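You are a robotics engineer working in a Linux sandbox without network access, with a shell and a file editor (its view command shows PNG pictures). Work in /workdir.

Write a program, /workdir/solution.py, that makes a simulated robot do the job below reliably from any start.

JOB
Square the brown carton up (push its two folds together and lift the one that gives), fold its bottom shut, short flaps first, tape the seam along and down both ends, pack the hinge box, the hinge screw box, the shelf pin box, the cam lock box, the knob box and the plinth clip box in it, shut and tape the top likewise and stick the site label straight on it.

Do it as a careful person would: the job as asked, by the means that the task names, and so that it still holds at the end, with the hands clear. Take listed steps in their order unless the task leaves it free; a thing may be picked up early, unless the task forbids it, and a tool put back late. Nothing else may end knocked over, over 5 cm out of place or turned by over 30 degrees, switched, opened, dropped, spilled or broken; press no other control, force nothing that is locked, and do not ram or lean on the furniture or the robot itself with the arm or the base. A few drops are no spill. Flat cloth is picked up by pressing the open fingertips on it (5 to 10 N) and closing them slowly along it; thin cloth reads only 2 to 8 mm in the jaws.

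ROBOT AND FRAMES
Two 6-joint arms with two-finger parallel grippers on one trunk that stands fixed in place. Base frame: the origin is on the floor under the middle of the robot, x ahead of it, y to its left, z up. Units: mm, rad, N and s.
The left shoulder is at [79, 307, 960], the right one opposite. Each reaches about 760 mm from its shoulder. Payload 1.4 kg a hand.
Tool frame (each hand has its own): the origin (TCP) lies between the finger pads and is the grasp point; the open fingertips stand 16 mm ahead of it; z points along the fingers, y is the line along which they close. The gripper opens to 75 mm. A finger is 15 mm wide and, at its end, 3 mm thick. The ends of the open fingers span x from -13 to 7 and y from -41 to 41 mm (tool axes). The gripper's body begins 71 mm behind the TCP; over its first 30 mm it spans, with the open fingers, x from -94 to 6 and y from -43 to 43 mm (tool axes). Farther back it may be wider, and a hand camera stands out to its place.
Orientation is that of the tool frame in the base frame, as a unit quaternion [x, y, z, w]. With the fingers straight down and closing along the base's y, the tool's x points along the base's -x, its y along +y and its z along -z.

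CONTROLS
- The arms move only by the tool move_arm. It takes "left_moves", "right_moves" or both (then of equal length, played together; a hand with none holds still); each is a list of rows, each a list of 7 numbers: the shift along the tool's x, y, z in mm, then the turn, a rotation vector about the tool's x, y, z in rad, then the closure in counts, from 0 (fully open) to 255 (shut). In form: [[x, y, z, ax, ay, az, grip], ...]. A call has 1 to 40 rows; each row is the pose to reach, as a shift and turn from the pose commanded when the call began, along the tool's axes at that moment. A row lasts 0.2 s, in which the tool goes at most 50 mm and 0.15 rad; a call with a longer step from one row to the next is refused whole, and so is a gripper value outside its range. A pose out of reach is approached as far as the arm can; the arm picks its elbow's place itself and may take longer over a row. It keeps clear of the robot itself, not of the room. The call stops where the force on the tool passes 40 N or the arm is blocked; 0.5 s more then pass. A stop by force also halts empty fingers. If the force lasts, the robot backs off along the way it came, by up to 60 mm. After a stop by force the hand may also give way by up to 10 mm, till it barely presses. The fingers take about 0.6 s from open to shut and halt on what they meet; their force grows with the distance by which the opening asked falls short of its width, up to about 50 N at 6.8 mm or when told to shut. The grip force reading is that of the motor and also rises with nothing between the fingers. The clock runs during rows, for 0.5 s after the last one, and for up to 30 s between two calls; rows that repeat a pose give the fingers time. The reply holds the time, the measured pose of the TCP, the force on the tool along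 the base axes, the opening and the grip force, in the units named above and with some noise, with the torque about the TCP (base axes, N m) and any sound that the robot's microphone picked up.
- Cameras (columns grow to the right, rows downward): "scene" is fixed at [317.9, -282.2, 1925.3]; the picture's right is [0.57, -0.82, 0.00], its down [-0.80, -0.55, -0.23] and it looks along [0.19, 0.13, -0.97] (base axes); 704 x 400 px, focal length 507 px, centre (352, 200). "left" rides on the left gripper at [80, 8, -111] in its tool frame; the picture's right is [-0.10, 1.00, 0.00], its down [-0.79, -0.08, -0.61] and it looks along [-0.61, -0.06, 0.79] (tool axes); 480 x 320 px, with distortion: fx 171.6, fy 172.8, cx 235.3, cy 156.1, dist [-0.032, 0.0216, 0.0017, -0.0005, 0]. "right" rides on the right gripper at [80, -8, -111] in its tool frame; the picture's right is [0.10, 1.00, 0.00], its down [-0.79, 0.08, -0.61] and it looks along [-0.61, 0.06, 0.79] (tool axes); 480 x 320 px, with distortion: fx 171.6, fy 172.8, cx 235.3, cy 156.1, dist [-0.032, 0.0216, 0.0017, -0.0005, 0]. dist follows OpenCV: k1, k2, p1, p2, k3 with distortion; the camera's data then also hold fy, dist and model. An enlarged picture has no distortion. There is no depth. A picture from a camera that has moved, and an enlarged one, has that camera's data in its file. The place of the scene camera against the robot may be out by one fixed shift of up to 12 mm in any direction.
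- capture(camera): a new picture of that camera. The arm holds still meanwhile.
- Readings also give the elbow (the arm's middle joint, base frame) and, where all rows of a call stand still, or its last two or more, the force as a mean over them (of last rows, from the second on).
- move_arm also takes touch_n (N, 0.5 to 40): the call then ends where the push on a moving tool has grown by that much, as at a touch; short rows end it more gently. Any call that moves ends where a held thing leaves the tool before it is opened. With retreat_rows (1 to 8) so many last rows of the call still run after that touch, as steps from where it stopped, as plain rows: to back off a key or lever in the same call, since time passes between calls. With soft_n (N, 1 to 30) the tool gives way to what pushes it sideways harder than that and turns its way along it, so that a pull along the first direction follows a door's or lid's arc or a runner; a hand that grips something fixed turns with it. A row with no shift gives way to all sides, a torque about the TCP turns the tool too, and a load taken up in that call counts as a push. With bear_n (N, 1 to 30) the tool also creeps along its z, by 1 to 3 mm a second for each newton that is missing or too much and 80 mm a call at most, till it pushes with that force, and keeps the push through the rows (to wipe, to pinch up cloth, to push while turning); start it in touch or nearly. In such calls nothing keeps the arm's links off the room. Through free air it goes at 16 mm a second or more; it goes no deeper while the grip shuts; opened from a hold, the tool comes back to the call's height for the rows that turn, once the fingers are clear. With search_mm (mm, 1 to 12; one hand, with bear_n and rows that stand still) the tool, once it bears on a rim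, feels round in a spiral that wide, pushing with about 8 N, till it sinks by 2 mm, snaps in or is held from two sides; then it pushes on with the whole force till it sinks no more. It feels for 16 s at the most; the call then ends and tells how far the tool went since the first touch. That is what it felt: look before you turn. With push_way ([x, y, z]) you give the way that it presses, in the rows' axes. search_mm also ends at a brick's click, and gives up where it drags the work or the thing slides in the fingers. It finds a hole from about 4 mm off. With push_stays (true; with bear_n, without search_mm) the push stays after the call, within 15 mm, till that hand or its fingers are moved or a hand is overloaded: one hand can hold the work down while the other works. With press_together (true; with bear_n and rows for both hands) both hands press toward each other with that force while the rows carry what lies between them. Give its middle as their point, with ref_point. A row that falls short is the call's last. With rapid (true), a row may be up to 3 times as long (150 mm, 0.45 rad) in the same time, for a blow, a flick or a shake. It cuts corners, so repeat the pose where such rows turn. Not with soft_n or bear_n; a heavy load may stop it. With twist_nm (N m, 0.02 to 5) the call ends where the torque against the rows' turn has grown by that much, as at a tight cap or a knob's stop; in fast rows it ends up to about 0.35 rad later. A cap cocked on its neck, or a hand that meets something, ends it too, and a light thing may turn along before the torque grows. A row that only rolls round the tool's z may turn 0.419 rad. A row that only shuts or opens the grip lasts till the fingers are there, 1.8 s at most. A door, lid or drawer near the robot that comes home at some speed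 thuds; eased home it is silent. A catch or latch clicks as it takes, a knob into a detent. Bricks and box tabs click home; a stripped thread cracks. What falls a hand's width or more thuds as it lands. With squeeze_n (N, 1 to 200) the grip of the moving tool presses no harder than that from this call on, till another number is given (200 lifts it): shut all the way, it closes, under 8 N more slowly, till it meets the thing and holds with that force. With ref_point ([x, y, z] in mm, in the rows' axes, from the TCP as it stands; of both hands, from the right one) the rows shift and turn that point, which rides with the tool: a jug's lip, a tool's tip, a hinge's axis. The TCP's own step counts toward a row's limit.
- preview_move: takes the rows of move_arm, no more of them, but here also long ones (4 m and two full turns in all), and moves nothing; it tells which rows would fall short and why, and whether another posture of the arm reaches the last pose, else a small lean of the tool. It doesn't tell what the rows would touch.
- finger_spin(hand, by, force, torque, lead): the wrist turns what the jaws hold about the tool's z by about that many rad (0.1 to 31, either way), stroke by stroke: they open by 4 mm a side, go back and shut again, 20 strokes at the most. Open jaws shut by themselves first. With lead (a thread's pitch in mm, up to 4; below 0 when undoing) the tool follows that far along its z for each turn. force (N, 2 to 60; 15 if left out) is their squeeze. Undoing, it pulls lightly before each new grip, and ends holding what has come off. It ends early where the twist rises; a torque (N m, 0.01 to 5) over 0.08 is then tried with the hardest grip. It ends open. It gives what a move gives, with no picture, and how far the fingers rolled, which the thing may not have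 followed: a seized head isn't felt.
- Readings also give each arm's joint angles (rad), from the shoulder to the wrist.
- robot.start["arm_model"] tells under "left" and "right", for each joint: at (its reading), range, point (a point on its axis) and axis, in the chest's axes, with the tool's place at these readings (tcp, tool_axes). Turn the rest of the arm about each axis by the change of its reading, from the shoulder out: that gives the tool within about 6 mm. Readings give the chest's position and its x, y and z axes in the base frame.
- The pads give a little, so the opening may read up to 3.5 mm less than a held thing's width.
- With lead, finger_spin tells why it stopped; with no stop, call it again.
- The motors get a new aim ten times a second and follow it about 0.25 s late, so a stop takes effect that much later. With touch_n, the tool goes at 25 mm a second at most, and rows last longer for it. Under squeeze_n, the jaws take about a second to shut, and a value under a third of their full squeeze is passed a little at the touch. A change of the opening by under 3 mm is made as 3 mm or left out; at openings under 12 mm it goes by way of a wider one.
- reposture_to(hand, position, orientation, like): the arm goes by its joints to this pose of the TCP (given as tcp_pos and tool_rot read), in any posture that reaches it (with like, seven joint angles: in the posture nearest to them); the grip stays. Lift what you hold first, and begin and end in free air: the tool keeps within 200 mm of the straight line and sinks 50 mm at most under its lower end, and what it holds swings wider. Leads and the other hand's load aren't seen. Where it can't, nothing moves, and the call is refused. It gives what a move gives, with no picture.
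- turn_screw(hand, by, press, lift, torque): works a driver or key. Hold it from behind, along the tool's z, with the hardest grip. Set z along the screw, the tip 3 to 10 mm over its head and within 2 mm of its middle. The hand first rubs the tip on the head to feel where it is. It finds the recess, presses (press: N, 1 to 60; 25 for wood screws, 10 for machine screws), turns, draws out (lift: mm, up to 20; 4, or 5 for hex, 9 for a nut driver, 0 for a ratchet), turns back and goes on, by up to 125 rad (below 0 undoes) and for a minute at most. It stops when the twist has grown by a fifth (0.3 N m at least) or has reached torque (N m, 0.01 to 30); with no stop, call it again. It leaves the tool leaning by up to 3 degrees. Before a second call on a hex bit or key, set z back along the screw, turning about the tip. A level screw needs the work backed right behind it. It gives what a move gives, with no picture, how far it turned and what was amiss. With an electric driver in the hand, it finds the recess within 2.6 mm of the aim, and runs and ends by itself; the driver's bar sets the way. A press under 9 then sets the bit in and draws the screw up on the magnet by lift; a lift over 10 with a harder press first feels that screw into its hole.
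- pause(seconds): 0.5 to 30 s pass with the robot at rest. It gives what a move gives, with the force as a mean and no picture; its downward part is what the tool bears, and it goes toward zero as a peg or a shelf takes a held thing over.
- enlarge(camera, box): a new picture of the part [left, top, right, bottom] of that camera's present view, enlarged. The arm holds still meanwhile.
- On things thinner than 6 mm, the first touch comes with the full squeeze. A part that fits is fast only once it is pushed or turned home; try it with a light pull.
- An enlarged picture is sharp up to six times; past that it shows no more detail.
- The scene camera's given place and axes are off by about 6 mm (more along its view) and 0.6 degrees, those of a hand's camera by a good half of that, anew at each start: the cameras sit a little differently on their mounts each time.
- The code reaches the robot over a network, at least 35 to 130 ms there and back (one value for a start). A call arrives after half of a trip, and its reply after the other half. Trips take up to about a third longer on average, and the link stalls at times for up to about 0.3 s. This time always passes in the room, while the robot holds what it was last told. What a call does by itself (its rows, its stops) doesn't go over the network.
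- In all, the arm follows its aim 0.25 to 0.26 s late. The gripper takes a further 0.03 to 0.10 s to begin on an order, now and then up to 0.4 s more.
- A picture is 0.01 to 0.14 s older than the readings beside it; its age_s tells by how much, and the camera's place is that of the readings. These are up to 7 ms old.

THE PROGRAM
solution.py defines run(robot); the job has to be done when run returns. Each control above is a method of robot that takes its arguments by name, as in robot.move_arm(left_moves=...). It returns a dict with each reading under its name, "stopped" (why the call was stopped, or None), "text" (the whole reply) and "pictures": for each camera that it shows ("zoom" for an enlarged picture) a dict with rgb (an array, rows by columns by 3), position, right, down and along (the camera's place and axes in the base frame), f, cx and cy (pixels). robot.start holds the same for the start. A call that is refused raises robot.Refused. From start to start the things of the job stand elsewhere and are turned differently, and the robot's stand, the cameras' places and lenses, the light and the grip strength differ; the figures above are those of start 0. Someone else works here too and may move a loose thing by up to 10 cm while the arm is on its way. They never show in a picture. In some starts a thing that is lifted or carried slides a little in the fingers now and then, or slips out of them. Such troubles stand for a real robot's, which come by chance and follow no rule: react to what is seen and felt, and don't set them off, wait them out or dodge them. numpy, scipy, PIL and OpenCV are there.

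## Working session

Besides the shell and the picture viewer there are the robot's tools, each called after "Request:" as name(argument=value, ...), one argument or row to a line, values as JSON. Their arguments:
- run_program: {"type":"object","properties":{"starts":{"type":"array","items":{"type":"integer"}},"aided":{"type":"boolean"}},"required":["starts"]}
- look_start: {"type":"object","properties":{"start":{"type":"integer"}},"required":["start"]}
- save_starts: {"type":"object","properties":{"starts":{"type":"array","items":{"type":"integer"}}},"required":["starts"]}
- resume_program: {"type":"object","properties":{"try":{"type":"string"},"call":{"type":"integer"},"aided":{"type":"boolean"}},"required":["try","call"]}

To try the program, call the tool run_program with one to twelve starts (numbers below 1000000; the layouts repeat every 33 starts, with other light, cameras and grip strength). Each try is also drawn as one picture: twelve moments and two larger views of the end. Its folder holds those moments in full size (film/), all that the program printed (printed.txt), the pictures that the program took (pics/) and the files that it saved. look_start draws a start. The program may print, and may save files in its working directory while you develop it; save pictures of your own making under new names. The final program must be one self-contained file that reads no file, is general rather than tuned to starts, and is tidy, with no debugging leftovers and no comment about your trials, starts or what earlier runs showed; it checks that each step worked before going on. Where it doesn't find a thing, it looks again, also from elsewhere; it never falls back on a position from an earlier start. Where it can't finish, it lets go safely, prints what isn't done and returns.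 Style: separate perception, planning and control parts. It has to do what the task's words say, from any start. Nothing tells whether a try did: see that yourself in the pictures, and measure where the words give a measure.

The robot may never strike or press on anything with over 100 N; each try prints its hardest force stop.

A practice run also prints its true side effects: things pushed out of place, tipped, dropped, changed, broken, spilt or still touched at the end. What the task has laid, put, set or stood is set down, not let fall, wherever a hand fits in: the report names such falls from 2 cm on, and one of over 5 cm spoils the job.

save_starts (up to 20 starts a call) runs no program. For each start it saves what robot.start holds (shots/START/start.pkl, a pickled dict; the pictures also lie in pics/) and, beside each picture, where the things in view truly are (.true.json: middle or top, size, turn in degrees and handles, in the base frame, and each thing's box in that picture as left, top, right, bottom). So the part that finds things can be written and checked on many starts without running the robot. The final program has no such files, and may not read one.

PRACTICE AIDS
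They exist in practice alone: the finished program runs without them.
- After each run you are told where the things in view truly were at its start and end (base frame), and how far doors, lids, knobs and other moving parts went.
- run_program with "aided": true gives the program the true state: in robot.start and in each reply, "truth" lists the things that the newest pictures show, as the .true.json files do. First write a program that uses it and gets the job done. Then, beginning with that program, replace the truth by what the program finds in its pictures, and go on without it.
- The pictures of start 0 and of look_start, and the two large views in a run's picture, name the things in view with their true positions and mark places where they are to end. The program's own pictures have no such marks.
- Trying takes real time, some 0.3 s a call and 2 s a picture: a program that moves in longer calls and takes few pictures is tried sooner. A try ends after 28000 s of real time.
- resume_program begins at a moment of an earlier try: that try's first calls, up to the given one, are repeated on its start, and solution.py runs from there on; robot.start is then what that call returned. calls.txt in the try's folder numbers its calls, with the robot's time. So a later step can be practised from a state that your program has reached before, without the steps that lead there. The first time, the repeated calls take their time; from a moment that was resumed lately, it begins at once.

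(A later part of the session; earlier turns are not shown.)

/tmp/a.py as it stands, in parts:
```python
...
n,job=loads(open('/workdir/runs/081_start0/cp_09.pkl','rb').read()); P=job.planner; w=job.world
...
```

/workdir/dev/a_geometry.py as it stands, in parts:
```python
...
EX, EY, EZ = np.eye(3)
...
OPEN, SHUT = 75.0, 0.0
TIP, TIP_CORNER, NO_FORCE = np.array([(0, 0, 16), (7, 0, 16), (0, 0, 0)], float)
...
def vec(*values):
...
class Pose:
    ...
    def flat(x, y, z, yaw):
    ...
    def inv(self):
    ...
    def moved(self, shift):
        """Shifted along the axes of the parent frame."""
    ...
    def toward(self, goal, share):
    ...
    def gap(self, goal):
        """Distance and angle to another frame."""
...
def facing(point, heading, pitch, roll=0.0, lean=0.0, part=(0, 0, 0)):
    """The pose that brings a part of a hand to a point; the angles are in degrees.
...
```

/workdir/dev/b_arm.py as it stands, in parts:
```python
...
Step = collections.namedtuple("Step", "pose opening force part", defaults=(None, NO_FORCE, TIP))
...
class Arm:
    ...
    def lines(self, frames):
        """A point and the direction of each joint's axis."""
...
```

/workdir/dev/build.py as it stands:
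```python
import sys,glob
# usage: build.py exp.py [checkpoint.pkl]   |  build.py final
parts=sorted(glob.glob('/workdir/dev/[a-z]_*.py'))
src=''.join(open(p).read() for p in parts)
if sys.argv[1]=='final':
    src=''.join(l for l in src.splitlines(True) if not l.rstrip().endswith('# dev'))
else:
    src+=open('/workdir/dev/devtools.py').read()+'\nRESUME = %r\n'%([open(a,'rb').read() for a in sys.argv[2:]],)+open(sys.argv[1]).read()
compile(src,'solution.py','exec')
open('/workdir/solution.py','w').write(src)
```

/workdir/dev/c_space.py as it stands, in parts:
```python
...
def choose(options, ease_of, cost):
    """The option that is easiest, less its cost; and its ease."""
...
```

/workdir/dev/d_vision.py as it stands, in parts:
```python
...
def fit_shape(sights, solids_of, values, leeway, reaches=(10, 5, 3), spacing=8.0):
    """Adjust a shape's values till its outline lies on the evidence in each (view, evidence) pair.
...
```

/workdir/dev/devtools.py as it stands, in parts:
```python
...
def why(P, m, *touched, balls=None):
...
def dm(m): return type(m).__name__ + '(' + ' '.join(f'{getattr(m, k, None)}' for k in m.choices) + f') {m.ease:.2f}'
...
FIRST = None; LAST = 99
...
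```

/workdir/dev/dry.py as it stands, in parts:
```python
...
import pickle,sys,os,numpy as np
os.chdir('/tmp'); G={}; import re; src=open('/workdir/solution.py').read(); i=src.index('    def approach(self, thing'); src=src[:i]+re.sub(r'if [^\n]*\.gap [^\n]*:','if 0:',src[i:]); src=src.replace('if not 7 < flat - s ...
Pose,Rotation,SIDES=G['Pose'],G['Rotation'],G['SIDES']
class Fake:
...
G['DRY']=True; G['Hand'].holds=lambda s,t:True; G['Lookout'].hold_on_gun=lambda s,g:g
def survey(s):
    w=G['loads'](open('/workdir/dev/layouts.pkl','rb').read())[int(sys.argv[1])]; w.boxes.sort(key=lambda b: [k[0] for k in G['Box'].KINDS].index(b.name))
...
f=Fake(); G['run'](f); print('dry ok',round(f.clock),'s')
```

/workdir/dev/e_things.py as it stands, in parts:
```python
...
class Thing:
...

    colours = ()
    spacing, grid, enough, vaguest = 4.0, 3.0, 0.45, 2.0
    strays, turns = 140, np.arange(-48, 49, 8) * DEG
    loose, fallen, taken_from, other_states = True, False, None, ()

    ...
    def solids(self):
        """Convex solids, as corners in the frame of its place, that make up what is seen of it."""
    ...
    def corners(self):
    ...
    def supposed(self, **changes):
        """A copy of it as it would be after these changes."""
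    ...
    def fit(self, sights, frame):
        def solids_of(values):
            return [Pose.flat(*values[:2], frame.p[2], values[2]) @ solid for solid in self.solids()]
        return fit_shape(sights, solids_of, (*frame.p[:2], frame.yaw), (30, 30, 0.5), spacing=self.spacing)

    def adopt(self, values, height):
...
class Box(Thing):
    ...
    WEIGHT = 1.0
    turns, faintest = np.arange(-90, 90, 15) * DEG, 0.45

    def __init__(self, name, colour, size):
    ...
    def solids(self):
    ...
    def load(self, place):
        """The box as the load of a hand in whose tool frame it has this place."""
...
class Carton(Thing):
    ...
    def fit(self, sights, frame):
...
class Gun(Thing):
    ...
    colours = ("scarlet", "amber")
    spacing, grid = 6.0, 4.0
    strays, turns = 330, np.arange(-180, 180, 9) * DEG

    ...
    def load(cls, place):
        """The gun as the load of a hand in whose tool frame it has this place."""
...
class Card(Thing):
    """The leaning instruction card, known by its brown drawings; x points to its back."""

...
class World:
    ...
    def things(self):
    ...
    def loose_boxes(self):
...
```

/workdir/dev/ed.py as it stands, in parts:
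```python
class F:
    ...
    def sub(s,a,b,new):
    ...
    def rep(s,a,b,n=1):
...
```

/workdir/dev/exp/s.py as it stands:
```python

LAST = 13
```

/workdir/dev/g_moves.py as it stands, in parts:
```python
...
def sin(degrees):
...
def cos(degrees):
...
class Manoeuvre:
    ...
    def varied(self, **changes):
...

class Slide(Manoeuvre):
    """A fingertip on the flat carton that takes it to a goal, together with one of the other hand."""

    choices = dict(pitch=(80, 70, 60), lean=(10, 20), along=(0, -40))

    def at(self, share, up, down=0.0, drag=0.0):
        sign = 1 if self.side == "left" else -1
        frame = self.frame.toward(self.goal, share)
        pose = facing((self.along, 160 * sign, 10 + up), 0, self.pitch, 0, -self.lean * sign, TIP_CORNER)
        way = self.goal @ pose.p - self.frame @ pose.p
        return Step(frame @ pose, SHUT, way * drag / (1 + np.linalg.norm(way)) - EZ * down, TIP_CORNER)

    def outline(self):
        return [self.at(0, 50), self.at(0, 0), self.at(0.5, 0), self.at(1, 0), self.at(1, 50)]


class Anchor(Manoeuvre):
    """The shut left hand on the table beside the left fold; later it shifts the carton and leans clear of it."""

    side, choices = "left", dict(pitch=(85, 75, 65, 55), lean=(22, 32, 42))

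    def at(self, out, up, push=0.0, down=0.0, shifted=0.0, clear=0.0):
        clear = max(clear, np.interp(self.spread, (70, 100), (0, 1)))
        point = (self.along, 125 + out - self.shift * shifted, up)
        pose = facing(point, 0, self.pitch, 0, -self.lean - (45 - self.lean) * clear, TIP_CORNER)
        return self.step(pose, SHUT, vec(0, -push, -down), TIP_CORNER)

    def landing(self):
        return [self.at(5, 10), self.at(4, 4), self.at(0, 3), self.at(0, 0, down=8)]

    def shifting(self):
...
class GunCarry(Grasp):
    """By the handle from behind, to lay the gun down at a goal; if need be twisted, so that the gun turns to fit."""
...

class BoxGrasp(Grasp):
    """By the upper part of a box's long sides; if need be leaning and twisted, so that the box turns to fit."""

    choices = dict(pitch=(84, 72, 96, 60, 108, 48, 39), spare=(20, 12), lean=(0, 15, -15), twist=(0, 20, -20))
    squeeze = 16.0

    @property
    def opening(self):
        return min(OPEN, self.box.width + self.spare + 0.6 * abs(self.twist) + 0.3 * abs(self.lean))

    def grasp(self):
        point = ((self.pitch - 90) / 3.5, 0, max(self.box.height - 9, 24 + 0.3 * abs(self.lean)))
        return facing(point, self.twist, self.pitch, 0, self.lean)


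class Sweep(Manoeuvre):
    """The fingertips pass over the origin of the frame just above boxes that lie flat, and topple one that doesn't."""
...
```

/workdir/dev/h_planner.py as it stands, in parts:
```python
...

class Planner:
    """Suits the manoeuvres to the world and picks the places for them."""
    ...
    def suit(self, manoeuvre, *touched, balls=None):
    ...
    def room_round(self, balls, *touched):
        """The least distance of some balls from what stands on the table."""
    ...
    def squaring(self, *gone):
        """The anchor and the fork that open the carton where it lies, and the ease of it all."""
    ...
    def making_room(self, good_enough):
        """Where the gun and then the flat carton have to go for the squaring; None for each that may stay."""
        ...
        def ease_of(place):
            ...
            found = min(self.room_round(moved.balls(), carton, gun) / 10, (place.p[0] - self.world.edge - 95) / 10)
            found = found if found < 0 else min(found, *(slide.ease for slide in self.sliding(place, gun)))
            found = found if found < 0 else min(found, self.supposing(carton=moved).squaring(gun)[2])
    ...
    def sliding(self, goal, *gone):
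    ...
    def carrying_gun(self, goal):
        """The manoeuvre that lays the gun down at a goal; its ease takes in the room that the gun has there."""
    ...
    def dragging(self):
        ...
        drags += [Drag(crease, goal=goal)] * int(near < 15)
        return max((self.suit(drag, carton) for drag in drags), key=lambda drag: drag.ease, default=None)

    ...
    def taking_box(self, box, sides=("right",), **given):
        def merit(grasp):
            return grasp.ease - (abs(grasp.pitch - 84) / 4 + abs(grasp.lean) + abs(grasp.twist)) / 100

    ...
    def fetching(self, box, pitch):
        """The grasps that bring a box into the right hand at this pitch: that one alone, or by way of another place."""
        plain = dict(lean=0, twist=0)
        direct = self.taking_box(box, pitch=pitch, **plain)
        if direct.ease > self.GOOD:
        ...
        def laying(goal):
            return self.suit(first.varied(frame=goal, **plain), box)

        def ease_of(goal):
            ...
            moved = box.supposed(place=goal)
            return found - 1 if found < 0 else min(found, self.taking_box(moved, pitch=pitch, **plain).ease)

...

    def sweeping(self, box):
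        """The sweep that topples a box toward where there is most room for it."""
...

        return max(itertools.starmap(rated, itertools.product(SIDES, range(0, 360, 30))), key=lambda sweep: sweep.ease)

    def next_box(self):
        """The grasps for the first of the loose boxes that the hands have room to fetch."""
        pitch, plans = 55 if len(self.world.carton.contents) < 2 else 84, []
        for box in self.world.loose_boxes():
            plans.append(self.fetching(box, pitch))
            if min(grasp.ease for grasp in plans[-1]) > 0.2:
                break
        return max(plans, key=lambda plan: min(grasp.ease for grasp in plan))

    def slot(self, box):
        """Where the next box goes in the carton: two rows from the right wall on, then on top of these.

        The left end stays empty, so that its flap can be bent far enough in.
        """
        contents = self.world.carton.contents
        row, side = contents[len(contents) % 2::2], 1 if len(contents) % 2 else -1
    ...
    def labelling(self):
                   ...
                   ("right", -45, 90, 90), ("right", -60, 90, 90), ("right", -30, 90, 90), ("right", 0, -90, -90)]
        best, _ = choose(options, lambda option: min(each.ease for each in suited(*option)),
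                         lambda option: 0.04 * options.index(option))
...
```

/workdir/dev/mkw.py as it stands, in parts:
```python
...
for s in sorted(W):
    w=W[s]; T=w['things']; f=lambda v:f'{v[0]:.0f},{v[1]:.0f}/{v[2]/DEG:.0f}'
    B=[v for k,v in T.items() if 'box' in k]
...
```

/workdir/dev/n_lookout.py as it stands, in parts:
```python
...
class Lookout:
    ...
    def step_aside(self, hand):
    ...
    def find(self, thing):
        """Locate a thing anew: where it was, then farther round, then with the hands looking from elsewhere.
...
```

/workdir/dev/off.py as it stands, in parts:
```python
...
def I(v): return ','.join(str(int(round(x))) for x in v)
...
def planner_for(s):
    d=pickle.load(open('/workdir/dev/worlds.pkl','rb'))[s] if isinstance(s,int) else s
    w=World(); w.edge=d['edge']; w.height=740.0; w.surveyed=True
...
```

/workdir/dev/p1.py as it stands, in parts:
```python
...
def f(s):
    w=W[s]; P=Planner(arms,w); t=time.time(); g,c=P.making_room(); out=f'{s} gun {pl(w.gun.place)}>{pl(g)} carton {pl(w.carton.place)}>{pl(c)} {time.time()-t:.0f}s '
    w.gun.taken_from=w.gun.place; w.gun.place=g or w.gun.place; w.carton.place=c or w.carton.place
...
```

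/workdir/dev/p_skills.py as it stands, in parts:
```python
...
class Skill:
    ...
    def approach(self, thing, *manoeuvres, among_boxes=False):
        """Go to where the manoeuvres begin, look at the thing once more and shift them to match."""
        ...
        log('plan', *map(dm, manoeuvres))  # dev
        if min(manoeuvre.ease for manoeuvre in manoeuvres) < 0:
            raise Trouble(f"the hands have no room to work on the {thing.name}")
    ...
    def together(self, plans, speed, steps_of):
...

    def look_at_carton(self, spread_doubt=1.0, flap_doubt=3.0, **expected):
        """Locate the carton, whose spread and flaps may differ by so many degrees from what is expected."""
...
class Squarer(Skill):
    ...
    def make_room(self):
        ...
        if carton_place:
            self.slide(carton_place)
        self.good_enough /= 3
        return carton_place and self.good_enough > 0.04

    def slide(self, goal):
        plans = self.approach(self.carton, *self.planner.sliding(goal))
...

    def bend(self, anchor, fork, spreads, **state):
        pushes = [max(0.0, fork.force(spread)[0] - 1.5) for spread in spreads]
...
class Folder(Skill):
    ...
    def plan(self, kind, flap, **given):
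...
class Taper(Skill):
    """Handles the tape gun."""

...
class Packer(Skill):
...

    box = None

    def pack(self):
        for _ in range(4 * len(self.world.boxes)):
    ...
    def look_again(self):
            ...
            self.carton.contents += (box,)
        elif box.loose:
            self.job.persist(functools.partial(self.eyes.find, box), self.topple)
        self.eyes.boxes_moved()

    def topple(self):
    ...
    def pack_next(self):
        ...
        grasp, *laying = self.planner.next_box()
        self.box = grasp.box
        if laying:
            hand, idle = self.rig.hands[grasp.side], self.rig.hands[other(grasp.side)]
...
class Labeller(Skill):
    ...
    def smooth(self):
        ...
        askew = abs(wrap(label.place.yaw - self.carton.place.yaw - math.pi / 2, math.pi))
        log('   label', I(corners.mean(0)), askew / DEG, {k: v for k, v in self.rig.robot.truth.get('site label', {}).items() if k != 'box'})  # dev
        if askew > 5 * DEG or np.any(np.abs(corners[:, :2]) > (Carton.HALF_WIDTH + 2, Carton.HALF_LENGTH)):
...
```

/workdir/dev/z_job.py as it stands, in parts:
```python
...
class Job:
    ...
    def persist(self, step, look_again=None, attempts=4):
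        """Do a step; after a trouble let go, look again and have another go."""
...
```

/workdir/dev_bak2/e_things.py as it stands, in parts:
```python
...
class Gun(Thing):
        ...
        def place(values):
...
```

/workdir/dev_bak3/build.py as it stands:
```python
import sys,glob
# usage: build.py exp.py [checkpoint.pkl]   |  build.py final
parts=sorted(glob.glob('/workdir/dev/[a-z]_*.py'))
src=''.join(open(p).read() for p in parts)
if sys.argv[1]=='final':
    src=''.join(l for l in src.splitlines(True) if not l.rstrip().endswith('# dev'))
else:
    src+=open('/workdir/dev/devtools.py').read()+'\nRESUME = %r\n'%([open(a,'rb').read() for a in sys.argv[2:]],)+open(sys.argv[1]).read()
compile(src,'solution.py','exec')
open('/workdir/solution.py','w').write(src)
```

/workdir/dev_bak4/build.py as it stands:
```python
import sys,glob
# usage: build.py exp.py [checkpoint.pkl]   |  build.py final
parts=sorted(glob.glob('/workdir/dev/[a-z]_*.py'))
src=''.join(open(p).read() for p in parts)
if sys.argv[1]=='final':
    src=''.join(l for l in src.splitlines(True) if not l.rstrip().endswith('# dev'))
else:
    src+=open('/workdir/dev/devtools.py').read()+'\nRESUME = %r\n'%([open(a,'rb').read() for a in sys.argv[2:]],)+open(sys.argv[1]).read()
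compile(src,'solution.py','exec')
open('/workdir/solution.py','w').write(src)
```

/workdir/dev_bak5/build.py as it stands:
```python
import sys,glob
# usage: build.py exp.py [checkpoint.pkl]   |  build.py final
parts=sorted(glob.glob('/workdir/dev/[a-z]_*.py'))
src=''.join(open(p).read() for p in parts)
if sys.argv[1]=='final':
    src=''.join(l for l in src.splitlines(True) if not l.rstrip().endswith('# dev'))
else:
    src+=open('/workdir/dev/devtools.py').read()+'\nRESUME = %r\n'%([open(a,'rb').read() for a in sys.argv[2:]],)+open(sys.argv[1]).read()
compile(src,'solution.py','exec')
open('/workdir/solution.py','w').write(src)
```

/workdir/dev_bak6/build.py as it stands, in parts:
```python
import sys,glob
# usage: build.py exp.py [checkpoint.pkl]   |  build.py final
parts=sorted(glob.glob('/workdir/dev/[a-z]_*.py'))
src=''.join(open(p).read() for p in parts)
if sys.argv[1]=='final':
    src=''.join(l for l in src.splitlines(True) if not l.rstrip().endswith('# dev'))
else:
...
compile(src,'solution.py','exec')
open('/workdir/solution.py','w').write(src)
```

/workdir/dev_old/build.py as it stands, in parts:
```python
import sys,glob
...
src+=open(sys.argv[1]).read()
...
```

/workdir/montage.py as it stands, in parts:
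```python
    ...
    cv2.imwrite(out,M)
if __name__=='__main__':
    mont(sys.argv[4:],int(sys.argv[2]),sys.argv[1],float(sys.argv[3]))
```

```bash
cd /workdir/dev; python3 - <<'E'
exec(open('/workdir/dev/ed.py').read())
with F('e_things.py') as f:
    f.rep("""    spacing, grid, enough, vaguest = 4.0, 3.0, 0.45, 2.0
""","""    spacing, grid, enough, vaguest, height_doubt = 4.0, 3.0, 0.45, 2.0, 0.1
""")
    f.rep("""            return [Pose.flat(*values[:2], frame.p[2], values[2]) @ solid for solid in self.solids()]
        return fit_shape(sights, solids_of, (*frame.p[:2], frame.yaw), (30, 30, 0.5), spacing=self.spacing)
""","""            x, y, yaw, z = values
            return [Pose.flat(x, y, z, yaw) @ solid for solid in self.solids()]
        return fit_shape(sights, solids_of, (*frame.p[:2], frame.yaw, frame.p[2]), (30, 30, 0.5, self.height_doubt),
                         spacing=self.spacing)
""")
    f.rep("""    spacing, grid = 6.0, 4.0
    strays, turns = 330""","""    spacing, grid, vaguest, height_doubt = 6.0, 4.0, 2.5, 4.0
    strays, turns = 330""")
    f.rep("""    turns, faintest = np.arange(-90, 90, 15) * DEG, 0.45
""","""    turns, faintest, misses = np.arange(-90, 90, 15) * DEG, 0.45, 0
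""")
with F('g_moves.py') as f:
    f.sub("class Slide(Manoeuvre):","class Anchor(Manoeuvre):",'''class Slide(Manoeuvre):
    """A fingertip on the flat carton that takes it to a goal, together with one of the other hand."""

    choices = dict(pitch=(80, 70, 60, 48, 38), lean=(10, 20), along=(0, -40, -80), heading=(0, -30, -60))

    def spot(self, sign):
        return vec(self.along, 160 * sign, 10)

    def at(self, share, up, down=0.0, drag=0.0):
        sign = 1 if self.side == "left" else -1
        frame = self.frame.toward(self.goal, share)
        pose = facing(self.spot(sign) + EZ * up, self.heading, self.pitch, 0, -self.lean * sign, TIP_CORNER)
        way = self.goal @ pose.p - self.frame @ pose.p
        return Step(frame @ pose, SHUT, way * drag / (1 + np.linalg.norm(way)) - EZ * down, TIP_CORNER)

    def outline(self):
        return [self.at(0, 50), self.at(0, 0, 6), self.at(0.5, 0), self.at(1, 0, 6), self.at(1, 50)]


class Nudge(Slide):
    """One fingertip alone does the same with a box, from behind its middle so that it doesn't tip."""

    choices = dict(pitch=(80, 65, 50, 36), lean=(0, 25, -25), heading=(0, -35, 35, -70, 70))

    def spot(self, sign):
        way = self.frame.inv() @ self.goal.p
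        return EZ * self.box.height - 6 * way / np.linalg.norm(way)


''')
    f.sub("class BoxGrasp(Grasp):","class Sweep(Manoeuvre):",'''class BoxGrasp(Grasp):
    """By the upper part of a box's long sides; if need be twisted, so that the box turns to fit."""

    choices = dict(pitch=(84, 72, 96, 60, 108, 48, 39), spare=(20, 12), twist=(0, 20, -20))
    squeeze = 16.0

    @property
    def opening(self):
        return min(OPEN, self.box.width + self.spare + 0.6 * abs(self.twist))

    def grasp(self):
        return facing(((self.pitch - 90) / 3.5, 0, max(self.box.height - 9, 24)), self.twist, self.pitch)


''')
with F('h_planner.py') as f:
    f.rep("(abs(grasp.pitch - 84) / 4 + abs(grasp.lean) + abs(grasp.twist))","(abs(grasp.pitch - 84) / 4 + abs(grasp.twist))")
    f.rep("""        plain = dict(lean=0, twist=0)
""","")
    f.rep("self.taking_box(box, pitch=pitch, **plain)","self.taking_box(box, pitch=pitch, twist=0)")
    f.rep("first.varied(frame=goal, **plain)","first.varied(frame=goal, twist=0)")
    f.rep("self.taking_box(moved, pitch=pitch, **plain)","self.taking_box(moved, pitch=pitch, twist=0)")
    f.rep('''    def sweeping(self, box):''','''    def nudging(self, box):
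        """The nudge that draws a box to where a hand has room to take it."""
        tightest = min(3, self.room_round(box.load(box.place).balls, box)) - 1

        @functools.cache
        def suited(course, distance):
            start = Pose(box.place.p)
            goal = start.moved(distance * vec(cos(course), sin(course), 0))
            way = [box.place.moved((goal.p - start.p) * share) for share in np.linspace(0, 1, 7)]
            rooms = [self.room_round(box.load(place).balls, box) for place in way]
            on_table = min(goal.p[0] - self.world.edge - 30, self.world.leftmost - goal.p[1])
            found = min(1, min(rooms) - tightest, on_table / 15)
            if found < 0:
                return Nudge(start, box=box, ease=found - 2)
            nudge = max((self.suit(Nudge(start, goal=goal, box=box, side=side), box) for side in SIDES), key=ease_of_all)
            if nudge.ease > 0:
                found = min(found, self.taking_box(box.supposed(place=way[-1]), SIDES, spare=20, twist=0).ease)
            return nudge.varied(ease=min(found, nudge.ease))

        options = itertools.product(range(0, 360, 30), (35, 70, 110, 160))
        return suited(*choose(options, lambda option: min(1, suited(*option).ease / 0.7),
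                              lambda option: option[1] / 300)[0])

    def sweeping(self, box):''')
    f.sub("    def next_box(self):","    def slot(self, box):",'''    def next_box(self):
        """The grasps for the first of the loose boxes that the hands have room to fetch, or else a nudge for one."""
        pitch, plans = 55 if len(self.world.carton.contents) < 2 else 84, []
        for box in self.world.loose_boxes():
            if box.misses > 1 and (nudge := self.nudging(box)).ease > 0:
                return [nudge]
            plans.append(self.fetching(box, pitch))
            if ease_of_all(*plans[-1]) > self.GOOD:
                return plans[-1]
        for box in self.world.loose_boxes():
            if self.taking_box(box, SIDES).ease < self.GOOD:
                plans.append([self.nudging(box)])
        return max(plans, key=lambda plan: ease_of_all(*plan))

''')
    f.rep("key=lambda drag: drag.ease","key=ease_of_all")
    f.rep("key=lambda sweep: sweep.ease","key=ease_of_all")
    f.rep("min(found, *(slide.ease for slide in self.sliding(place, gun)))","min(found, ease_of_all(*self.sliding(place, gun)))")
    f.rep("min(each.ease for each in suited(*option))","ease_of_all(*suited(*option))")
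    f.rep('''class Planner:''','''def ease_of_all(*manoeuvres):
    return min(manoeuvre.ease for manoeuvre in manoeuvres)


class Planner:''')
with F('p_skills.py') as f:
    f.rep("if min(manoeuvre.ease for manoeuvre in manoeuvres) < 0:","if ease_of_all(*manoeuvres) < 0:")
    f.rep('''    def look_at_carton(self,''','''    def slide(self, thing, *plans):
        """Press fingertips on a thing and draw it over the table."""
        plans = self.approach(thing, *plans)
        self.together(plans, 60, lambda plan: [plan.at(0, 0), plan.at(0, 0, 6)])
        self.together(plans, 60, lambda plan: [plan.at(0, 0, 6, 1.7), plan.at(1, 0, 6, 2.3)])
        thing.place = plans[0].goal @ plans[0].frame.inv() @ thing.place
        self.together(plans, 60, lambda plan: [plan.at(1, 0, 6), plan.at(1, 0), plan.at(1, 50)])

    def look_at_carton(self,''')
    f.sub("    def slide(self, goal):","    def bend(self, anchor","")
    f.rep("""            self.slide(carton_place)
""","""            self.slide(self.carton, *self.planner.sliding(carton_place))
            self.look_at_carton(1, 0.5)
""")
    f.rep("""        elif box.loose:
            self.job.persist(functools.partial(self.eyes.find, box), self.topple)
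""","""        elif box.loose:
            self.job.persist(functools.partial(self.eyes.find, box), self.topple)
            box.misses = box.misses + 1 if box.place.gap(self.tried_at)[0] < 25 else 0
""")
    f.rep("""    box = None

    def pack""","""    box = tried_at = None

    def pack""")
    f.rep("""        self.box = grasp.box
        if laying:""","""        self.box, self.tried_at = grasp.box, grasp.box.place
        if isinstance(grasp, Nudge):
            self.slide(self.box, grasp)
            self.box.misses = 0
            self.eyes.find(self.box)
        elif laying:""")
E
grep -n "def sub" -A6 ed.py
cat > synth.py <<'E'
# synth.py FIRST LAST : dry runs on the known layouts (0..32) and on made-up ones (100 on)
import sys,time,io,contextlib
args=sys.argv[1:]; sys.argv=sys.argv[:1]+['3']
exec(open('/workdir/dev/dry.py').read().split('def survey(s):')[0])
import cv2,math
DEG=math.pi/180; KNOWN=pickle.load(open('/workdir/dev/worlds.pkl','rb'))
def rect_(p,lo,hi): return (Pose.flat(p[0],p[1],0,p[2])@np.array([(lo[0],lo[1],0),(hi[0],lo[1],0),(hi[0],hi[1],0),(lo[0],hi[1],0)],float))[:,:2].astype('f4')
SIZE={'carton':((-135,-210),(135,210)),'tape gun':((-158,-70),(150,57)),'site label':((-57,-61),(86,61)),'instruction card':((-5,-215),(170,215))}
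SIZE.update({k[0]:((-k[2][0]/2,-k[2][1]/2),(k[2][0]/2,k[2][1]/2)) for k in G['Box'].KINDS})
def made_up(seed):
    r=np.random.default_rng(seed); E=r.choice([200,250,300,350]); dy=r.choice([-50,0,50,100])
    T={'carton':(195,-305),'tape gun':(219,-611),'site label':(315,25),'instruction card':(465,-376)}
    T.update({k[0]:p for k,p in zip(G['Box'].KINDS,[(82,120),(82,41),(82,-38),(192,120),(192,41),(192,-38)])})
    T={k:(E+x,dy+y,0) for k,(x,y) in T.items()}
    def move(k,R,A,gap):
        for _ in range(30):
            a=r.uniform(0,7); d=R*math.sqrt(r.uniform()); p=(T[k][0]+d*math.cos(a),T[k][1]+d*math.sin(a),T[k][2]+r.uniform(-A,A)*DEG)
            lo,hi=np.array(SIZE[k]); big=rect_(p,lo-gap,hi+gap)
            if rect_(p,lo,hi)[:,0].min()>E-(0 if 'box' in k else 35) and ('card' in k or math.hypot(p[0]-79,abs(p[1])-307)<690) and all(cv2.intersectConvexConvex(big,rect_(q,*SIZE[j]))[0]<1 for j,q in T.items() if j!=k): T[k]=p; return
    for k in r.permutation(list(T)): move(k,*((170,180) if 'box' in k else (170,12) if 'card' in k else (80,33)),14)
    if r.uniform()<.7: move(r.choice([k for k in T if 'box' in k or 'gun' in k]),110,0,5)
    return dict(edge=E,things=T)
def layout(n): return KNOWN[n] if n<100 else made_up(n)
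def survey(s):
    w=s.world; w.edge=L['edge']
    for t in (w.carton,w.gun,w.label,w.card,*w.boxes): x,y,a=L['things'][t.name]; t.place=Pose.flat(x,y,740,a)
    w.leftmost=max(t.corners()[:,1].max() for t in w.things())
    for h in (s.rig.right,s.rig.left): s.step_aside(h)
    w.surveyed=True
G['Lookout'].survey=survey; G['Lookout'].boxes_moved=G['Lookout'].long_flap_stands=lambda s:False; G['Lookout'].find=lambda *a,**k: None
G['checkpoint']=lambda *a:None
if __name__=='__main__':
  for n in (range(int(args[0]),int(args[1])) if args[0]!='-v' else map(int,args[1:])):
    if n<100 and n not in KNOWN: continue
    L=layout(n); lines=[]; t=time.time()
    G['log']=lambda *a: lines.append(' '.join(f'{x:.2f}' if isinstance(x,float) else str(x) for x in a)) if str(a[0]).strip().startswith(('??','plan','TROUBLE','GAVE')) else None
    with contextlib.redirect_stdout(io.StringIO()): G['run'](Fake())
    if args[0]=='-v': print(n,L['edge'],{k[:9]:f'{v[0]:.0f},{v[1]:.0f}/{v[2]/DEG:.0f}' for k,v in L['things'].items()}); print(' ; '.join(dict.fromkeys(re.sub(r'TROUBLE \d+','T',l).replace('plan ','') for l in lines))); continue
    low=sorted({(float(e),k) for l in lines for k,e in re.findall(r'(\w+)\([^)]*\) (-?[\d.]+)',l) if float(e)<.25})
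    bad=[l for l in lines if l.startswith('GAVE')]; tr=list(dict.fromkeys(l.split(' ',2)[2] for l in lines if l.startswith('TROUBLE')))
    print(n,'FAIL@%d'%G['JOB'].at_step if bad else 'ok',f'{time.time()-t:.0f}s','N'*sum('Nudge' in l for l in lines)+'S'*sum('Slide' in l for l in lines),*[f'{k}{e}' for e,k in low[:3]],*tr,*[b for b in bad if 'Traceback' in b],flush=True)
E
python3 build.py exp/a.py; export OMP_NUM_THREADS=1; (python3 synth.py 0 15 > /tmp/s1.txt 2>&1 & python3 synth.py 15 33 > /tmp/s2.txt 2>&1; wait); cat /tmp/s1.txt /tmp/s2.txt | tr '\n' '|'
```

```text
6:    def sub(s,a,b,new):
7-        i=s.s.index(a); j=s.s.index(b,i) if b else len(s.s); s.s=s.s[:i]+new+s.s[j:]
8-    def rep(s,a,b,n=1):
9-        assert s.s.count(a)>=1 and (n==0 or s.s.count(a)==n),(s.s.count(a),a); s.s=s.s.replace(a,b)
0 ok 15s |1 ok 26s |2 ok 15s |3 ok 14s |4 ok 13s |5 ok 15s |6 ok 13s N|7 ok 13s |8 ok 14s |9 ok 28s S|10 ok 15s |11 ok 20s |12 ok 20s S|13 ok 32s S|14 ok 18s N|15 ok 16s |16 ok 29s |17 ok 22s S|18 ok 50s S|19 ok 18s |20 ok 11s |21 ok 11s |22 ok 12s |23 ok 13s |24 ok 16s |25 ok 24s NS|26 ok 19s |27 ok 17s |28 ok 29s S|29 ok 14s |
```

```bash
cd /workdir/dev; sed -i "s#src=open('/workdir/solution.py').read()#src=open(os.environ.get('SOL','/workdir/solution.py')).read()#" dry.py; cat > sy.sh <<'E'
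#!/bin/bash
# sy.sh FIRST LAST
cd /workdir/dev; python3 build.py exp/a.py; cp ../solution.py /tmp/sol_dev.py; python3 build.py final
export OMP_NUM_THREADS=1 SOL=/tmp/sol_dev.py
if [ $1 = -v ]; then python3 synth.py "$@"; exit; fi
M=$((($1+$2)/2)); python3 synth.py $1 $M > /tmp/s1.txt 2>&1 & python3 synth.py $M $2 > /tmp/s2.txt 2>&1; wait
cat /tmp/s1.txt /tmp/s2.txt > /tmp/s.txt; echo "$(grep -c ' ok ' /tmp/s.txt) ok of $(wc -l < /tmp/s.txt)"; grep -vE " ok [0-9]+s [NS]*$" /tmp/s.txt | sed 's/the hands have no room to work on the/NOROOM/g' | cut -c1-200
E
chmod +x sy.sh; ./sy.sh 100 200
```

```text
Still running in the background as job /tmp/bash_jobs.1000/9e5364daca65 (pid 23412).
```

```bash
cat /tmp/bash_jobs.1000/9e5364daca65/stdout
```

```text
99 ok of 100
127 ok 39s S GunCarry0.05
160 FAIL@1 204s  GunCarry-1.69 NOROOM tape gun
```

```bash
cd /workdir/dev; cat > /tmp/a4.py <<'E'
import sys,os; os.environ['SOL']='/tmp/sol_dev.py'; sys.path.insert(0,'/workdir/dev'); N=int(sys.argv[1]); import synth
exec(open('/workdir/dev/off.py').read())
L=synth.layout(N); print(L['edge'],{k[:9]:f'{v[0]:.0f},{v[1]:.0f}/{v[2]/DEG:.0f}' for k,v in L['things'].items()})
P=planner_for(L); w=P.world
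g,c=P.making_room(P.GOOD); print(g and (I(g.p),g.yaw/DEG), c and (I(c.p),c.yaw/DEG))
m=P.suit(GunCarry(w.gun.place),w.gun); print(dm(m),why(P,m,w.gun))
m=P.carrying_gun(g); print(dm(m)); a,f,e=P.squaring(w.gun); print(dm(a),why(P,a,w.carton,w.gun),dm(f),why(P,f,w.carton,w.gun),e)
E
OMP_NUM_THREADS=1 python3 /tmp/a4.py 160;  printf '\nLAST = 99\n' > exp/s.py; python3 build.py exp/s.py
```

```text
200 {'carton': '325,-237/-1', 'tape gun': '391,-609/13', 'site labe': '528,72/18', 'instructi': '521,-277/-6', 'hinge box': '249,286/-29', 'hinge scr': '313,73/170', 'shelf pin': '265,180/-137', 'cam lock ': '379,180/-8', 'knob box': '489,187/-163', 'plinth cl': '403,89/125'}
('291,-639,740', 14.999999999999998) ('290,-237,740', -1.4403964743441366)
GunCarry(75 0) 1.00 step1 ball0 table 13mm
GunCarry(None None) -1.69
Anchor(85 22) 0.47 step2 ball22 hinge  5mm Fork(88) 1.00 step1 ball1 table 7mm -3.0
```

Request:
run_program(
  starts=[25,28,31,6],
  aided=true,
)

```text
start 25: the program ran to its end; ended at 894 s after 581 calls; force stops 0; side effects: none; picture: runs/102_start25/film.png
truly, at the start (base frame, mm): brown carton middle [494.0, -270.0, 742.0], turned -64.0 degrees; hinge box middle [511.0, 164.0, 758.0], turned -2.0 degrees; brown carton inside top [454.0, -289.0, 828.0], turned -64.0 degrees; hinge screw box middle [430.0, 43.0, 756.0], turned -86.0 degrees; shelf pin box middle [421.0, -82.0, 754.0], turned -172.0 degrees; cam lock box middle [696.0, 132.0, 757.0], turned -70.0 degrees; knob box middle [533.0, 63.0, 759.0], turned -69.0 degrees; plinth clip box middle [562.0, -29.0, 757.0], turned -83.0 degrees; site label middle [677.0, -7.0, 815.0], turned -117.0 degrees; brown carton left bottom flap middle [398.0, -278.0, 749.0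], turned to 0.0 degrees (shut 90.0, open 0.0); brown carton front bottom flap middle [410.0, -311.0, 742.0], turned to 0.0 degrees (shut 90.0, open 0.0); brown carton left wall middle [479.0, -238.0, 749.0], turned to 2.0 degrees (shut 90.0, open 0.0); brown carton left top flap middle [560.0, -199.0, 749.0], turned to 0.0 degrees (shut 90.0, open 0.0); brown carton back bottom flap middle [485.0, -464.0, 752.0], turned to 0.0 degrees (shut 90.0, open 0.0); brown carton front top flap middle [579.0, -229.0, 742.0], turned to 0.0 degrees (shut 90.0, open 0.0); brown carton back wall middle [569.0, -422.0, 752.0], turned to 178.0 degrees (shut 90.0, open 0.0)
truly, at the end (base frame, mm): brown carton middle [541.0, -263.0, 792.0], turned -66.0 degrees; hinge box middle [461.0, -376.0, 765.0], turned -155.0 degrees; brown carton inside top [462.0, -299.0, 748.0], turned -66.0 degrees; hinge screw box middle [526.0, -357.0, 763.0], turned -154.0 degrees; shelf pin box middle [436.0, -309.0, 759.0], turned -154.0 degrees; cam lock box middle [697.0, 132.0, 757.0], turned -70.0 degrees; knob box middle [486.0, -287.0, 765.0], turned -155.0 degrees; plinth clip box middle [443.0, -320.0, 797.0], turned -156.0 degrees; site label middle [677.0, -7.0, 815.0], turned -117.0 degrees; brown carton back top flap middle [385.0, -339.0, 886.0], turned to 0.0 degrees (shut 90.0, open 0.0); brown carton back wall middle [385.0, -339.0, 792.0], turned to 91.7 degrees (shut 90.0, open 0.0)
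truly, parts that move: brown carton left bottom flap turns from 90 (shut) to 0 (open) degrees: 0 at the start, 0 to 162.1 on the way, 89.9 at the end; brown carton front bottom flap turns from 90 (shut) to 0 (open) degrees: 0 at the start, -1.5 to 90.3 on the way, 90.1 at the end; brown carton left wall turns from 90 (shut) to 0 (open) degrees: 2 at the start, 2 to 135 on the way, 88.3 at the end; brown carton left top flap turns from 90 (shut) to 0 (open) degrees: 0 at the start, -1.4 to 0.1 on the way, -1.4 at the end; brown carton back bottom flap turns from 90 (shut) to 0 (open) degrees: 0 at the start, -4.1 to 90.3 on the way, 90.1 at the end; brown carton front top flap turns from 90 (shut) to 0 (open) degrees: 0 at the start, -17.8 to 2 on the way, -2.8 at the end; brown carton back wall turns from 90 (shut) to 0 (open) degrees: 178 at the start, 45 to 178 on the way, 91.7 at the end; brown carton back top flap turns from 90 (shut) to 0 (open) degrees: 0 at the start, -0.5 to 2.2 on the way, 0 at the end
Trying again, since the fingers missed the flap.
Stopped, since a box cannot be brought within the right hand's reach. Not done: pack the boxes, fold the top, tape the top, stick the label on, smooth the label down, put the tape gun back, take the hands away.

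start 28: the program ran to its end; ended at 1048 s after 648 calls; force stops 0; side effects: none; picture: runs/102_start28/film.png
truly, at the start (base frame, mm): brown carton middle [395.0, -220.0, 742.0], turned -90.0 degrees; hinge box middle [290.0, 158.0, 758.0], turned -22.0 degrees; brown carton inside top [350.0, -220.0, 828.0], turned -90.0 degrees; hinge screw box middle [227.0, 48.0, 756.0], turned -4.0 degrees; shelf pin box middle [282.0, -38.0, 754.0], turned -89.0 degrees; cam lock box middle [382.0, 217.0, 757.0], turned 86.0 degrees; knob box middle [392.0, 41.0, 759.0], turned -92.0 degrees; plinth clip box middle [371.0, -59.0, 757.0], turned 106.0 degrees; site label middle [515.0, 25.0, 815.0], turned -90.0 degrees; brown carton left bottom flap middle [305.0, -185.0, 749.0], turned to 0.0 degrees (shut 90.0, open 0.0); brown carton front bottom flap middle [301.0, -220.0, 742.0], turned to 0.0 degrees (shut 90.0, open 0.0); label feeder middle [541.0, 25.0, 777.0], turned -90.0 degrees; brown carton left wall middle [395.0, -185.0, 749.0], turned to 2.0 degrees (shut 90.0, open 0.0); brown carton back bottom flap middle [301.0, -390.0, 752.0], turned to 0.0 degrees (shut 90.0, open 0.0); brown carton back wall middle [395.0, -390.0, 752.0], turned to 178.0 degrees (shut 90.0, open 0.0); brown carton left top flap middle [485.0, -185.0, 749.0], turned to 0.0 degrees (shut 90.0, open 0.0)
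truly, at the end (base frame, mm): brown carton middle [566.0, -306.0, 792.0], turned -67.0 degrees; hinge box middle [485.0, -414.0, 765.0], turned -159.0 degrees; brown carton inside top [486.0, -340.0, 748.0], turned -67.0 degrees; hinge screw box middle [548.0, -396.0, 763.0], turned -157.0 degrees; shelf pin box middle [454.0, -347.0, 759.0], turned -154.0 degrees; cam lock box middle [512.0, -327.0, 764.0], turned 26.0 degrees; knob box middle [462.0, -355.0, 799.0], turned -158.0 degrees; plinth clip box middle [518.0, -345.0, 798.0], turned 25.0 degrees; site label middle [449.0, -360.0, 845.0], turned -157.0 degrees
truly, parts that move: brown carton left bottom flap turns from 90 (shut) to 0 (open) degrees: 0 at the start, 0 to 147.9 on the way, 89.7 at the end; brown carton front bottom flap turns from 90 (shut) to 0 (open) degrees: 0 at the start, -1.5 to 90.3 on the way, 90 at the end; brown carton left wall turns from 90 (shut) to 0 (open) degrees: 2 at the start, 2 to 135 on the way, 90.2 at the end; brown carton back bottom flap turns from 90 (shut) to 0 (open) degrees: 0 at the start, -4.7 to 90.3 on the way, 90 at the end; brown carton back wall turns from 90 (shut) to 0 (open) degrees: 178 at the start, 45 to 178 on the way, 89.8 at the end; brown carton left top flap turns from 90 (shut) to 0 (open) degrees: 0 at the start, -1.4 to 157 on the way, 89.9 at the end; brown carton front top flap turns from 90 (shut) to 0 (open) degrees: 0 at the start, -9.8 to 90.3 on the way, 90.2 at the end; brown carton back top flap turns from 90 (shut) to 0 (open) degrees: 0 at the start, -2 to 90.3 on the way, 90.2 at the end
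Trying again, since the shelf pin box is not where it was.
The carton is packed, taped and labelled.

start 31: the program ran to its end; ended at 1013 s after 656 calls; force stops 0; side effects: none; picture: runs/102_start31/film.png
truly, at the start (base frame, mm): brown carton middle [495.0, -244.0, 742.0], turned -95.0 degrees; hinge box middle [494.0, 154.0, 758.0], turned -151.0 degrees; brown carton inside top [450.0, -240.0, 828.0], turned -95.0 degrees; hinge screw box middle [497.0, 56.0, 756.0], turned -88.0 degrees; shelf pin box middle [403.0, -65.0, 754.0], turned -91.0 degrees; cam lock box middle [659.0, 136.0, 757.0], turned 16.0 degrees; knob box middle [403.0, 187.0, 759.0], turned -171.0 degrees; plinth clip box middle [553.0, -60.0, 757.0], turned 39.0 degrees; site label middle [721.0, -49.0, 815.0], turned -81.0 degrees; brown carton left bottom flap middle [408.0, -201.0, 749.0], turned to 0.0 degrees (shut 90.0, open 0.0); brown carton front bottom flap middle [401.0, -236.0, 742.0], turned to 0.0 degrees (shut 90.0, open 0.0); brown carton left wall middle [498.0, -209.0, 749.0], turned to 2.0 degrees (shut 90.0, open 0.0); brown carton back bottom flap middle [386.0, -405.0, 752.0], turned to 0.0 degrees (shut 90.0, open 0.0); brown carton right bottom flap middle [387.0, -440.0, 745.0], turned to -0.0 degrees (shut 90.0, open 0.0); brown carton back wall middle [479.0, -413.0, 752.0], turned to 178.0 degrees (shut 90.0, open 0.0); brown carton left top flap middle [587.0, -217.0, 749.0], turned to 0.0 degrees (shut 90.0, open 0.0)
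truly, at the end (base frame, mm): brown carton middle [579.0, -285.0, 792.0], turned -67.0 degrees; hinge box middle [497.0, -391.0, 765.0], turned 22.0 degrees; hinge screw box middle [561.0, -375.0, 763.0], turned -157.0 degrees; shelf pin box middle [469.0, -324.0, 759.0], turned -156.0 degrees; knob box middle [475.0, -336.0, 799.0], turned -158.0 degrees; plinth clip box middle [530.0, -324.0, 797.0], turned 25.0 degrees; site label middle [460.0, -334.0, 845.0], turned -157.0 degrees
truly, parts that move: brown carton left bottom flap turns from 90 (shut) to 0 (open) degrees: 0 at the start, 0 to 163.7 on the way, 89.7 at the end; brown carton front bottom flap turns from 90 (shut) to 0 (open) degrees: 0 at the start, -2.3 to 90.3 on the way, 90 at the end; brown carton left wall turns from 90 (shut) to 0 (open) degrees: 2 at the start, 2 to 135 on the way, 89.8 at the end; brown carton back bottom flap turns from 90 (shut) to 0 (open) degrees: 0 at the start, -4.6 to 90.3 on the way, 90 at the end; brown carton right bottom flap turns from 90 (shut) to 0 (open) degrees: -0 at the start, -0 to 166.6 on the way, 89.7 at the end; brown carton back wall turns from 90 (shut) to 0 (open) degrees: 178 at the start, 45 to 178 on the way, 90.2 at the end; brown carton left top flap turns from 90 (shut) to 0 (open) degrees: 0 at the start, -1.4 to 162.5 on the way, 89.9 at the end; brown carton front top flap turns from 90 (shut) to 0 (open) degrees: 0 at the start, -4.8 to 90.3 on the way, 90.2 at the end
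Trying again, since the fingers missed the flap.
Trying again, since the fingers did not close on the hinge box as they should.
The carton is packed, taped and labelled.

start 6: the program ran to its end; ended at 1025 s after 665 calls; force stops 0; side effects: none; picture: runs/102_start6/film.png
truly, at the start (base frame, mm): brown carton middle [459.0, -214.0, 742.0], turned -100.0 degrees; hinge box middle [340.0, 280.0, 758.0], turned -74.0 degrees; brown carton inside top [415.0, -207.0, 828.0], turned -100.0 degrees; hinge screw box middle [466.0, 149.0, 756.0], turned -168.0 degrees; shelf pin box middle [394.0, 94.0, 754.0], turned 2.0 degrees; cam lock box middle [480.0, 8.0, 757.0], turned 107.0 degrees; knob box middle [643.0, 168.0, 759.0], turned 159.0 degrees; plinth clip box middle [318.0, 106.0, 757.0], turned 102.0 degrees; site label middle [610.0, 3.0, 815.0], turned -55.0 degrees; brown carton left bottom flap middle [376.0, -164.0, 749.0], turned to 0.0 degrees (shut 90.0, open 0.0); brown carton front bottom flap middle [366.0, -198.0, 742.0], turned to 0.0 degrees (shut 90.0, open 0.0); brown carton left wall middle [465.0, -180.0, 749.0], turned to 2.0 degrees (shut 90.0, open 0.0); brown carton back bottom flap middle [338.0, -366.0, 752.0], turned to 0.0 degrees (shut 90.0, open 0.0); brown carton left top flap middle [553.0, -195.0, 749.0], turned to 0.0 degrees (shut 90.0, open 0.0); brown carton front top flap middle [551.0, -230.0, 742.0], turned to 0.0 degrees (shut 90.0, open 0.0); brown carton back wall middle [430.0, -382.0, 752.0], turned to 178.0 degrees (shut 90.0, open 0.0)
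truly, at the end (base frame, mm): brown carton middle [547.0, -296.0, 792.0], turned -67.0 degrees; hinge box middle [466.0, -403.0, 765.0], turned -158.0 degrees; hinge screw box middle [531.0, -386.0, 763.0], turned -158.0 degrees; shelf pin box middle [438.0, -336.0, 759.0], turned -154.0 degrees; cam lock box middle [494.0, -316.0, 762.0], turned 24.0 degrees; plinth clip box middle [443.0, -344.0, 796.0], turned 24.0 degrees; site label middle [427.0, -347.0, 845.0], turned -158.0 degrees; brown carton back wall middle [386.0, -361.0, 792.0], turned to 89.5 degrees (shut 90.0, open 0.0)
truly, parts that move: brown carton left bottom flap turns from 90 (shut) to 0 (open) degrees: 0 at the start, 0 to 155.9 on the way, 89.7 at the end; brown carton front bottom flap turns from 90 (shut) to 0 (open) degrees: 0 at the start, -1.5 to 90.3 on the way, 90 at the end; brown carton left wall turns from 90 (shut) to 0 (open) degrees: 2 at the start, 2 to 135 on the way, 90.5 at the end; brown carton back bottom flap turns from 90 (shut) to 0 (open) degrees: 0 at the start, -4.3 to 90.3 on the way, 90 at the end; brown carton left top flap turns from 90 (shut) to 0 (open) degrees: 0 at the start, -1.4 to 155.9 on the way, 89.9 at the end; brown carton front top flap turns from 90 (shut) to 0 (open) degrees: 0 at the start, -2.1 to 90.3 on the way, 90.2 at the end; brown carton back wall turns from 90 (shut) to 0 (open) degrees: 178 at the start, 45 to 178 on the way, 89.5 at the end; brown carton back top flap turns from 90 (shut) to 0 (open) degrees: 0 at the start, -1.6 to 90.3 on the way, 90.2 at the end
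Trying again, since stopped in row 6 (left hand): the held thing left the tool; the commanded pose is now the measured one.
Trying again, since the hinge box is not where it was.
Trying again, since stopped in row 5 (right hand): the held thing left the tool; the commanded pose is now the measured one.
The carton is packed, taped and labelled.
```

```bash
cd /workdir/dev; python3 build.py final; cd ../runs; for s in 25 28 31 6; do echo == $s; grep -A5 "Nudge\|Slide" 102_start$s/log.txt | grep -v "truth\|\[0\.[0-9]*, 0\.[0-5]" | cut -c1-130 | head -16; done; grep -B5 -A3 "missed the flap\|did not close" 102_start{25,31}/log.txt | cut -c13-150
```

```text
== 25
plan Slide(60 20 -40 -30) 1.00 Slide(60 10 -40 -30) 1.00
[79]  saw carton by srl [0.66, 0.76] at 535,-346/26 moved -1,1/-0.0 spread 3 flaps 0,0,0,0
[85]  saw carton by srl [0.67, 0.74] at 545,-352/6 moved 9,-5/-1.8 spread 3 flaps 0,0,0,0
plan Fork(56) 1.00 Anchor(55 32) 0.97
[90]  saw carton by srl [0.69, 0.71] at 545,-354/6 moved 1,-2/0.2 spread 3 flaps 0,0,0,0
--
plan Nudge(36 0 0) 0.98
[455]  saw cam lock box by sl [0.45, 1.0] at 701,131/21 moved 2,-1/0.9
[460]  saw cam lock box by sl [0.38, 1.0] at 700,128/20 moved 1,-39/0.7
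plan Nudge(36 0 0) 0.98
[463]  saw cam lock box by sl [0.44, 1.0] at 700,130/21 moved 0,1/0.0
[463]  saw cam lock box by sl [0.38, 0.73, np.float64(1.8)] at 675,131/22 moved -25,3/1.3
[468]  saw cam lock box by sl [0.41, 1.0] at 699,128/20 moved 0,-35/-0.3
plan Nudge(36 0 0) 0.98
[471]  saw cam lock box by sl [0.44, 1.0] at 700,131/20 moved 0,3/0.0
[471]  saw cam lock box by sl [0.39, 0.67, np.float64(1.9)] at 673,132/21 moved -26,4/1.0
== 28
plan Slide(80 20 0 0) 1.00 Slide(80 10 0 0) 1.00
[68]  saw carton by srl [0.64, 0.93] at 391,-302/-0 moved 0,-1/-0.1 spread 3 flaps 0,0,0,0
[74]  saw carton by srl [0.63, 0.9] at 392,-319/-0 moved 1,8/-0.4 spread 3 flaps 0,0,0,0
plan Fork(56) 1.00 Anchor(85 22) 0.65
[79]  saw carton by srl [0.65, 0.88] at 392,-317/-0 moved 0,1/0.2 spread 3 flaps 0,0,0,0
== 31
== 6
plan Nudge(50 0 0) 1.00
[431]  saw knob box by sl [0.49, 0.94] at 645,174/70 moved -2,0/0.4
[431]  saw knob box by sl [0.44, 0.71] at 640,175/69 moved -6,1/-0.4
[436]  saw knob box by sl [0.45, 0.93] at 599,264/70 moved 7,-5/0.3
[436]  saw knob box by sl [0.43, 0.72] at 594,265/69 moved 3,-4/-0.5
plan BoxGrasp(60 20 -20) 1.00
log.txt-[286]  saw carton by srl [0.39, 0.59] at 479,-284/6 moved 14,3/-15.8 spread 89 flaps 90,85,88,89
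log.txt-    truth: carton 521,-274,915 yaw -85.0 tilt 180, lbf 90, lw 88, rbf 90, rw 88
log.txt-== checkpoint 11 call 287 t470 -> stand_up
log.txt-plan StandUp(35 75 90) 1.00
log.txt-[292]  saw carton by srl [0.37, 0.87] at 526,-278/6 moved 0,0/0.1 spread 93 flaps 1,1,0,-6
log.txt:TROUBLE 296 the fingers missed the flap
log.txt-    truth: carton 590,-226,920 yaw -60.0 tilt 173, fbf 90, ftf -5, lbf 90, lw 88
log.txt-[303]  saw carton by srl [0.33, 0.82] at 569,-244/30 moved 44,33/24.8 spread 93 flaps -1,-2,-1,-7
log.txt-[303]  saw carton by srl [0.16, 0.18] at 583,-237/31 moved -67,26/25.8 spread 91 flaps 1,9,-1,-6

log.txt-    truth: carton 523,-273,915 yaw -85.0 tilt 180, lbf 90, lw 88, rbf 90, rw 88
log.txt-== checkpoint 11 call 281 t442 -> stand_up
log.txt-plan StandUp(35 70 90) 1.00
log.txt-[286]  saw carton by srl [0.36, 0.9] at 523,-279/5 moved -1,2/0.3 spread 92 flaps 3,1,1,1
log.txt-   !! 288 stopped in row 9 (right hand): the held thing left the tool
log.txt:TROUBLE 290 the fingers missed the flap
log.txt-    truth: carton 550,-229,915 yaw -61.0 tilt 180, fbf 90, lbf 90, lw 88
log.txt-[297]  saw carton by srl [0.33, 0.84] at 553,-236/29 moved 29,43/24.4 spread 92 flaps 2,1,1,-2
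log.txt-[297]  saw carton by srl [0.17, 0.06] at 626,-235/-2 moved -22,32/-6.8 spread 92 flaps 3,8,0,1

log.txt-== checkpoint 12 call 313 t483 -> straighten
log.txt-== checkpoint 13 call 314 t484 -> pack
log.txt-plan BoxGrasp(84 20 0) 1.00
log.txt-[318]  saw hinge box by sl [0.49, 0.93] at 496,152/119 moved -1,0/0.6
log.txt-[318]  saw hinge box by sl [0.39, 0.53] at 489,150/118 moved -7,-2/0.5
log.txt:TROUBLE 321 the fingers did not close on the hinge box as they should
log.txt-    truth: carton 579,-278,792 yaw -66.0 tilt 90, fbf 90, lw 88, rw 88
log.txt-[327]  saw hinge box by sl [-0.02, 0.0, np.float64(30.0)] at 496,152/119 moved 0,0/0.0
log.txt-[327]  saw hinge box by sl [-0.03, 0.01, np.float64(26.2)] at 511,161/115 moved 15,9/-3.4
```

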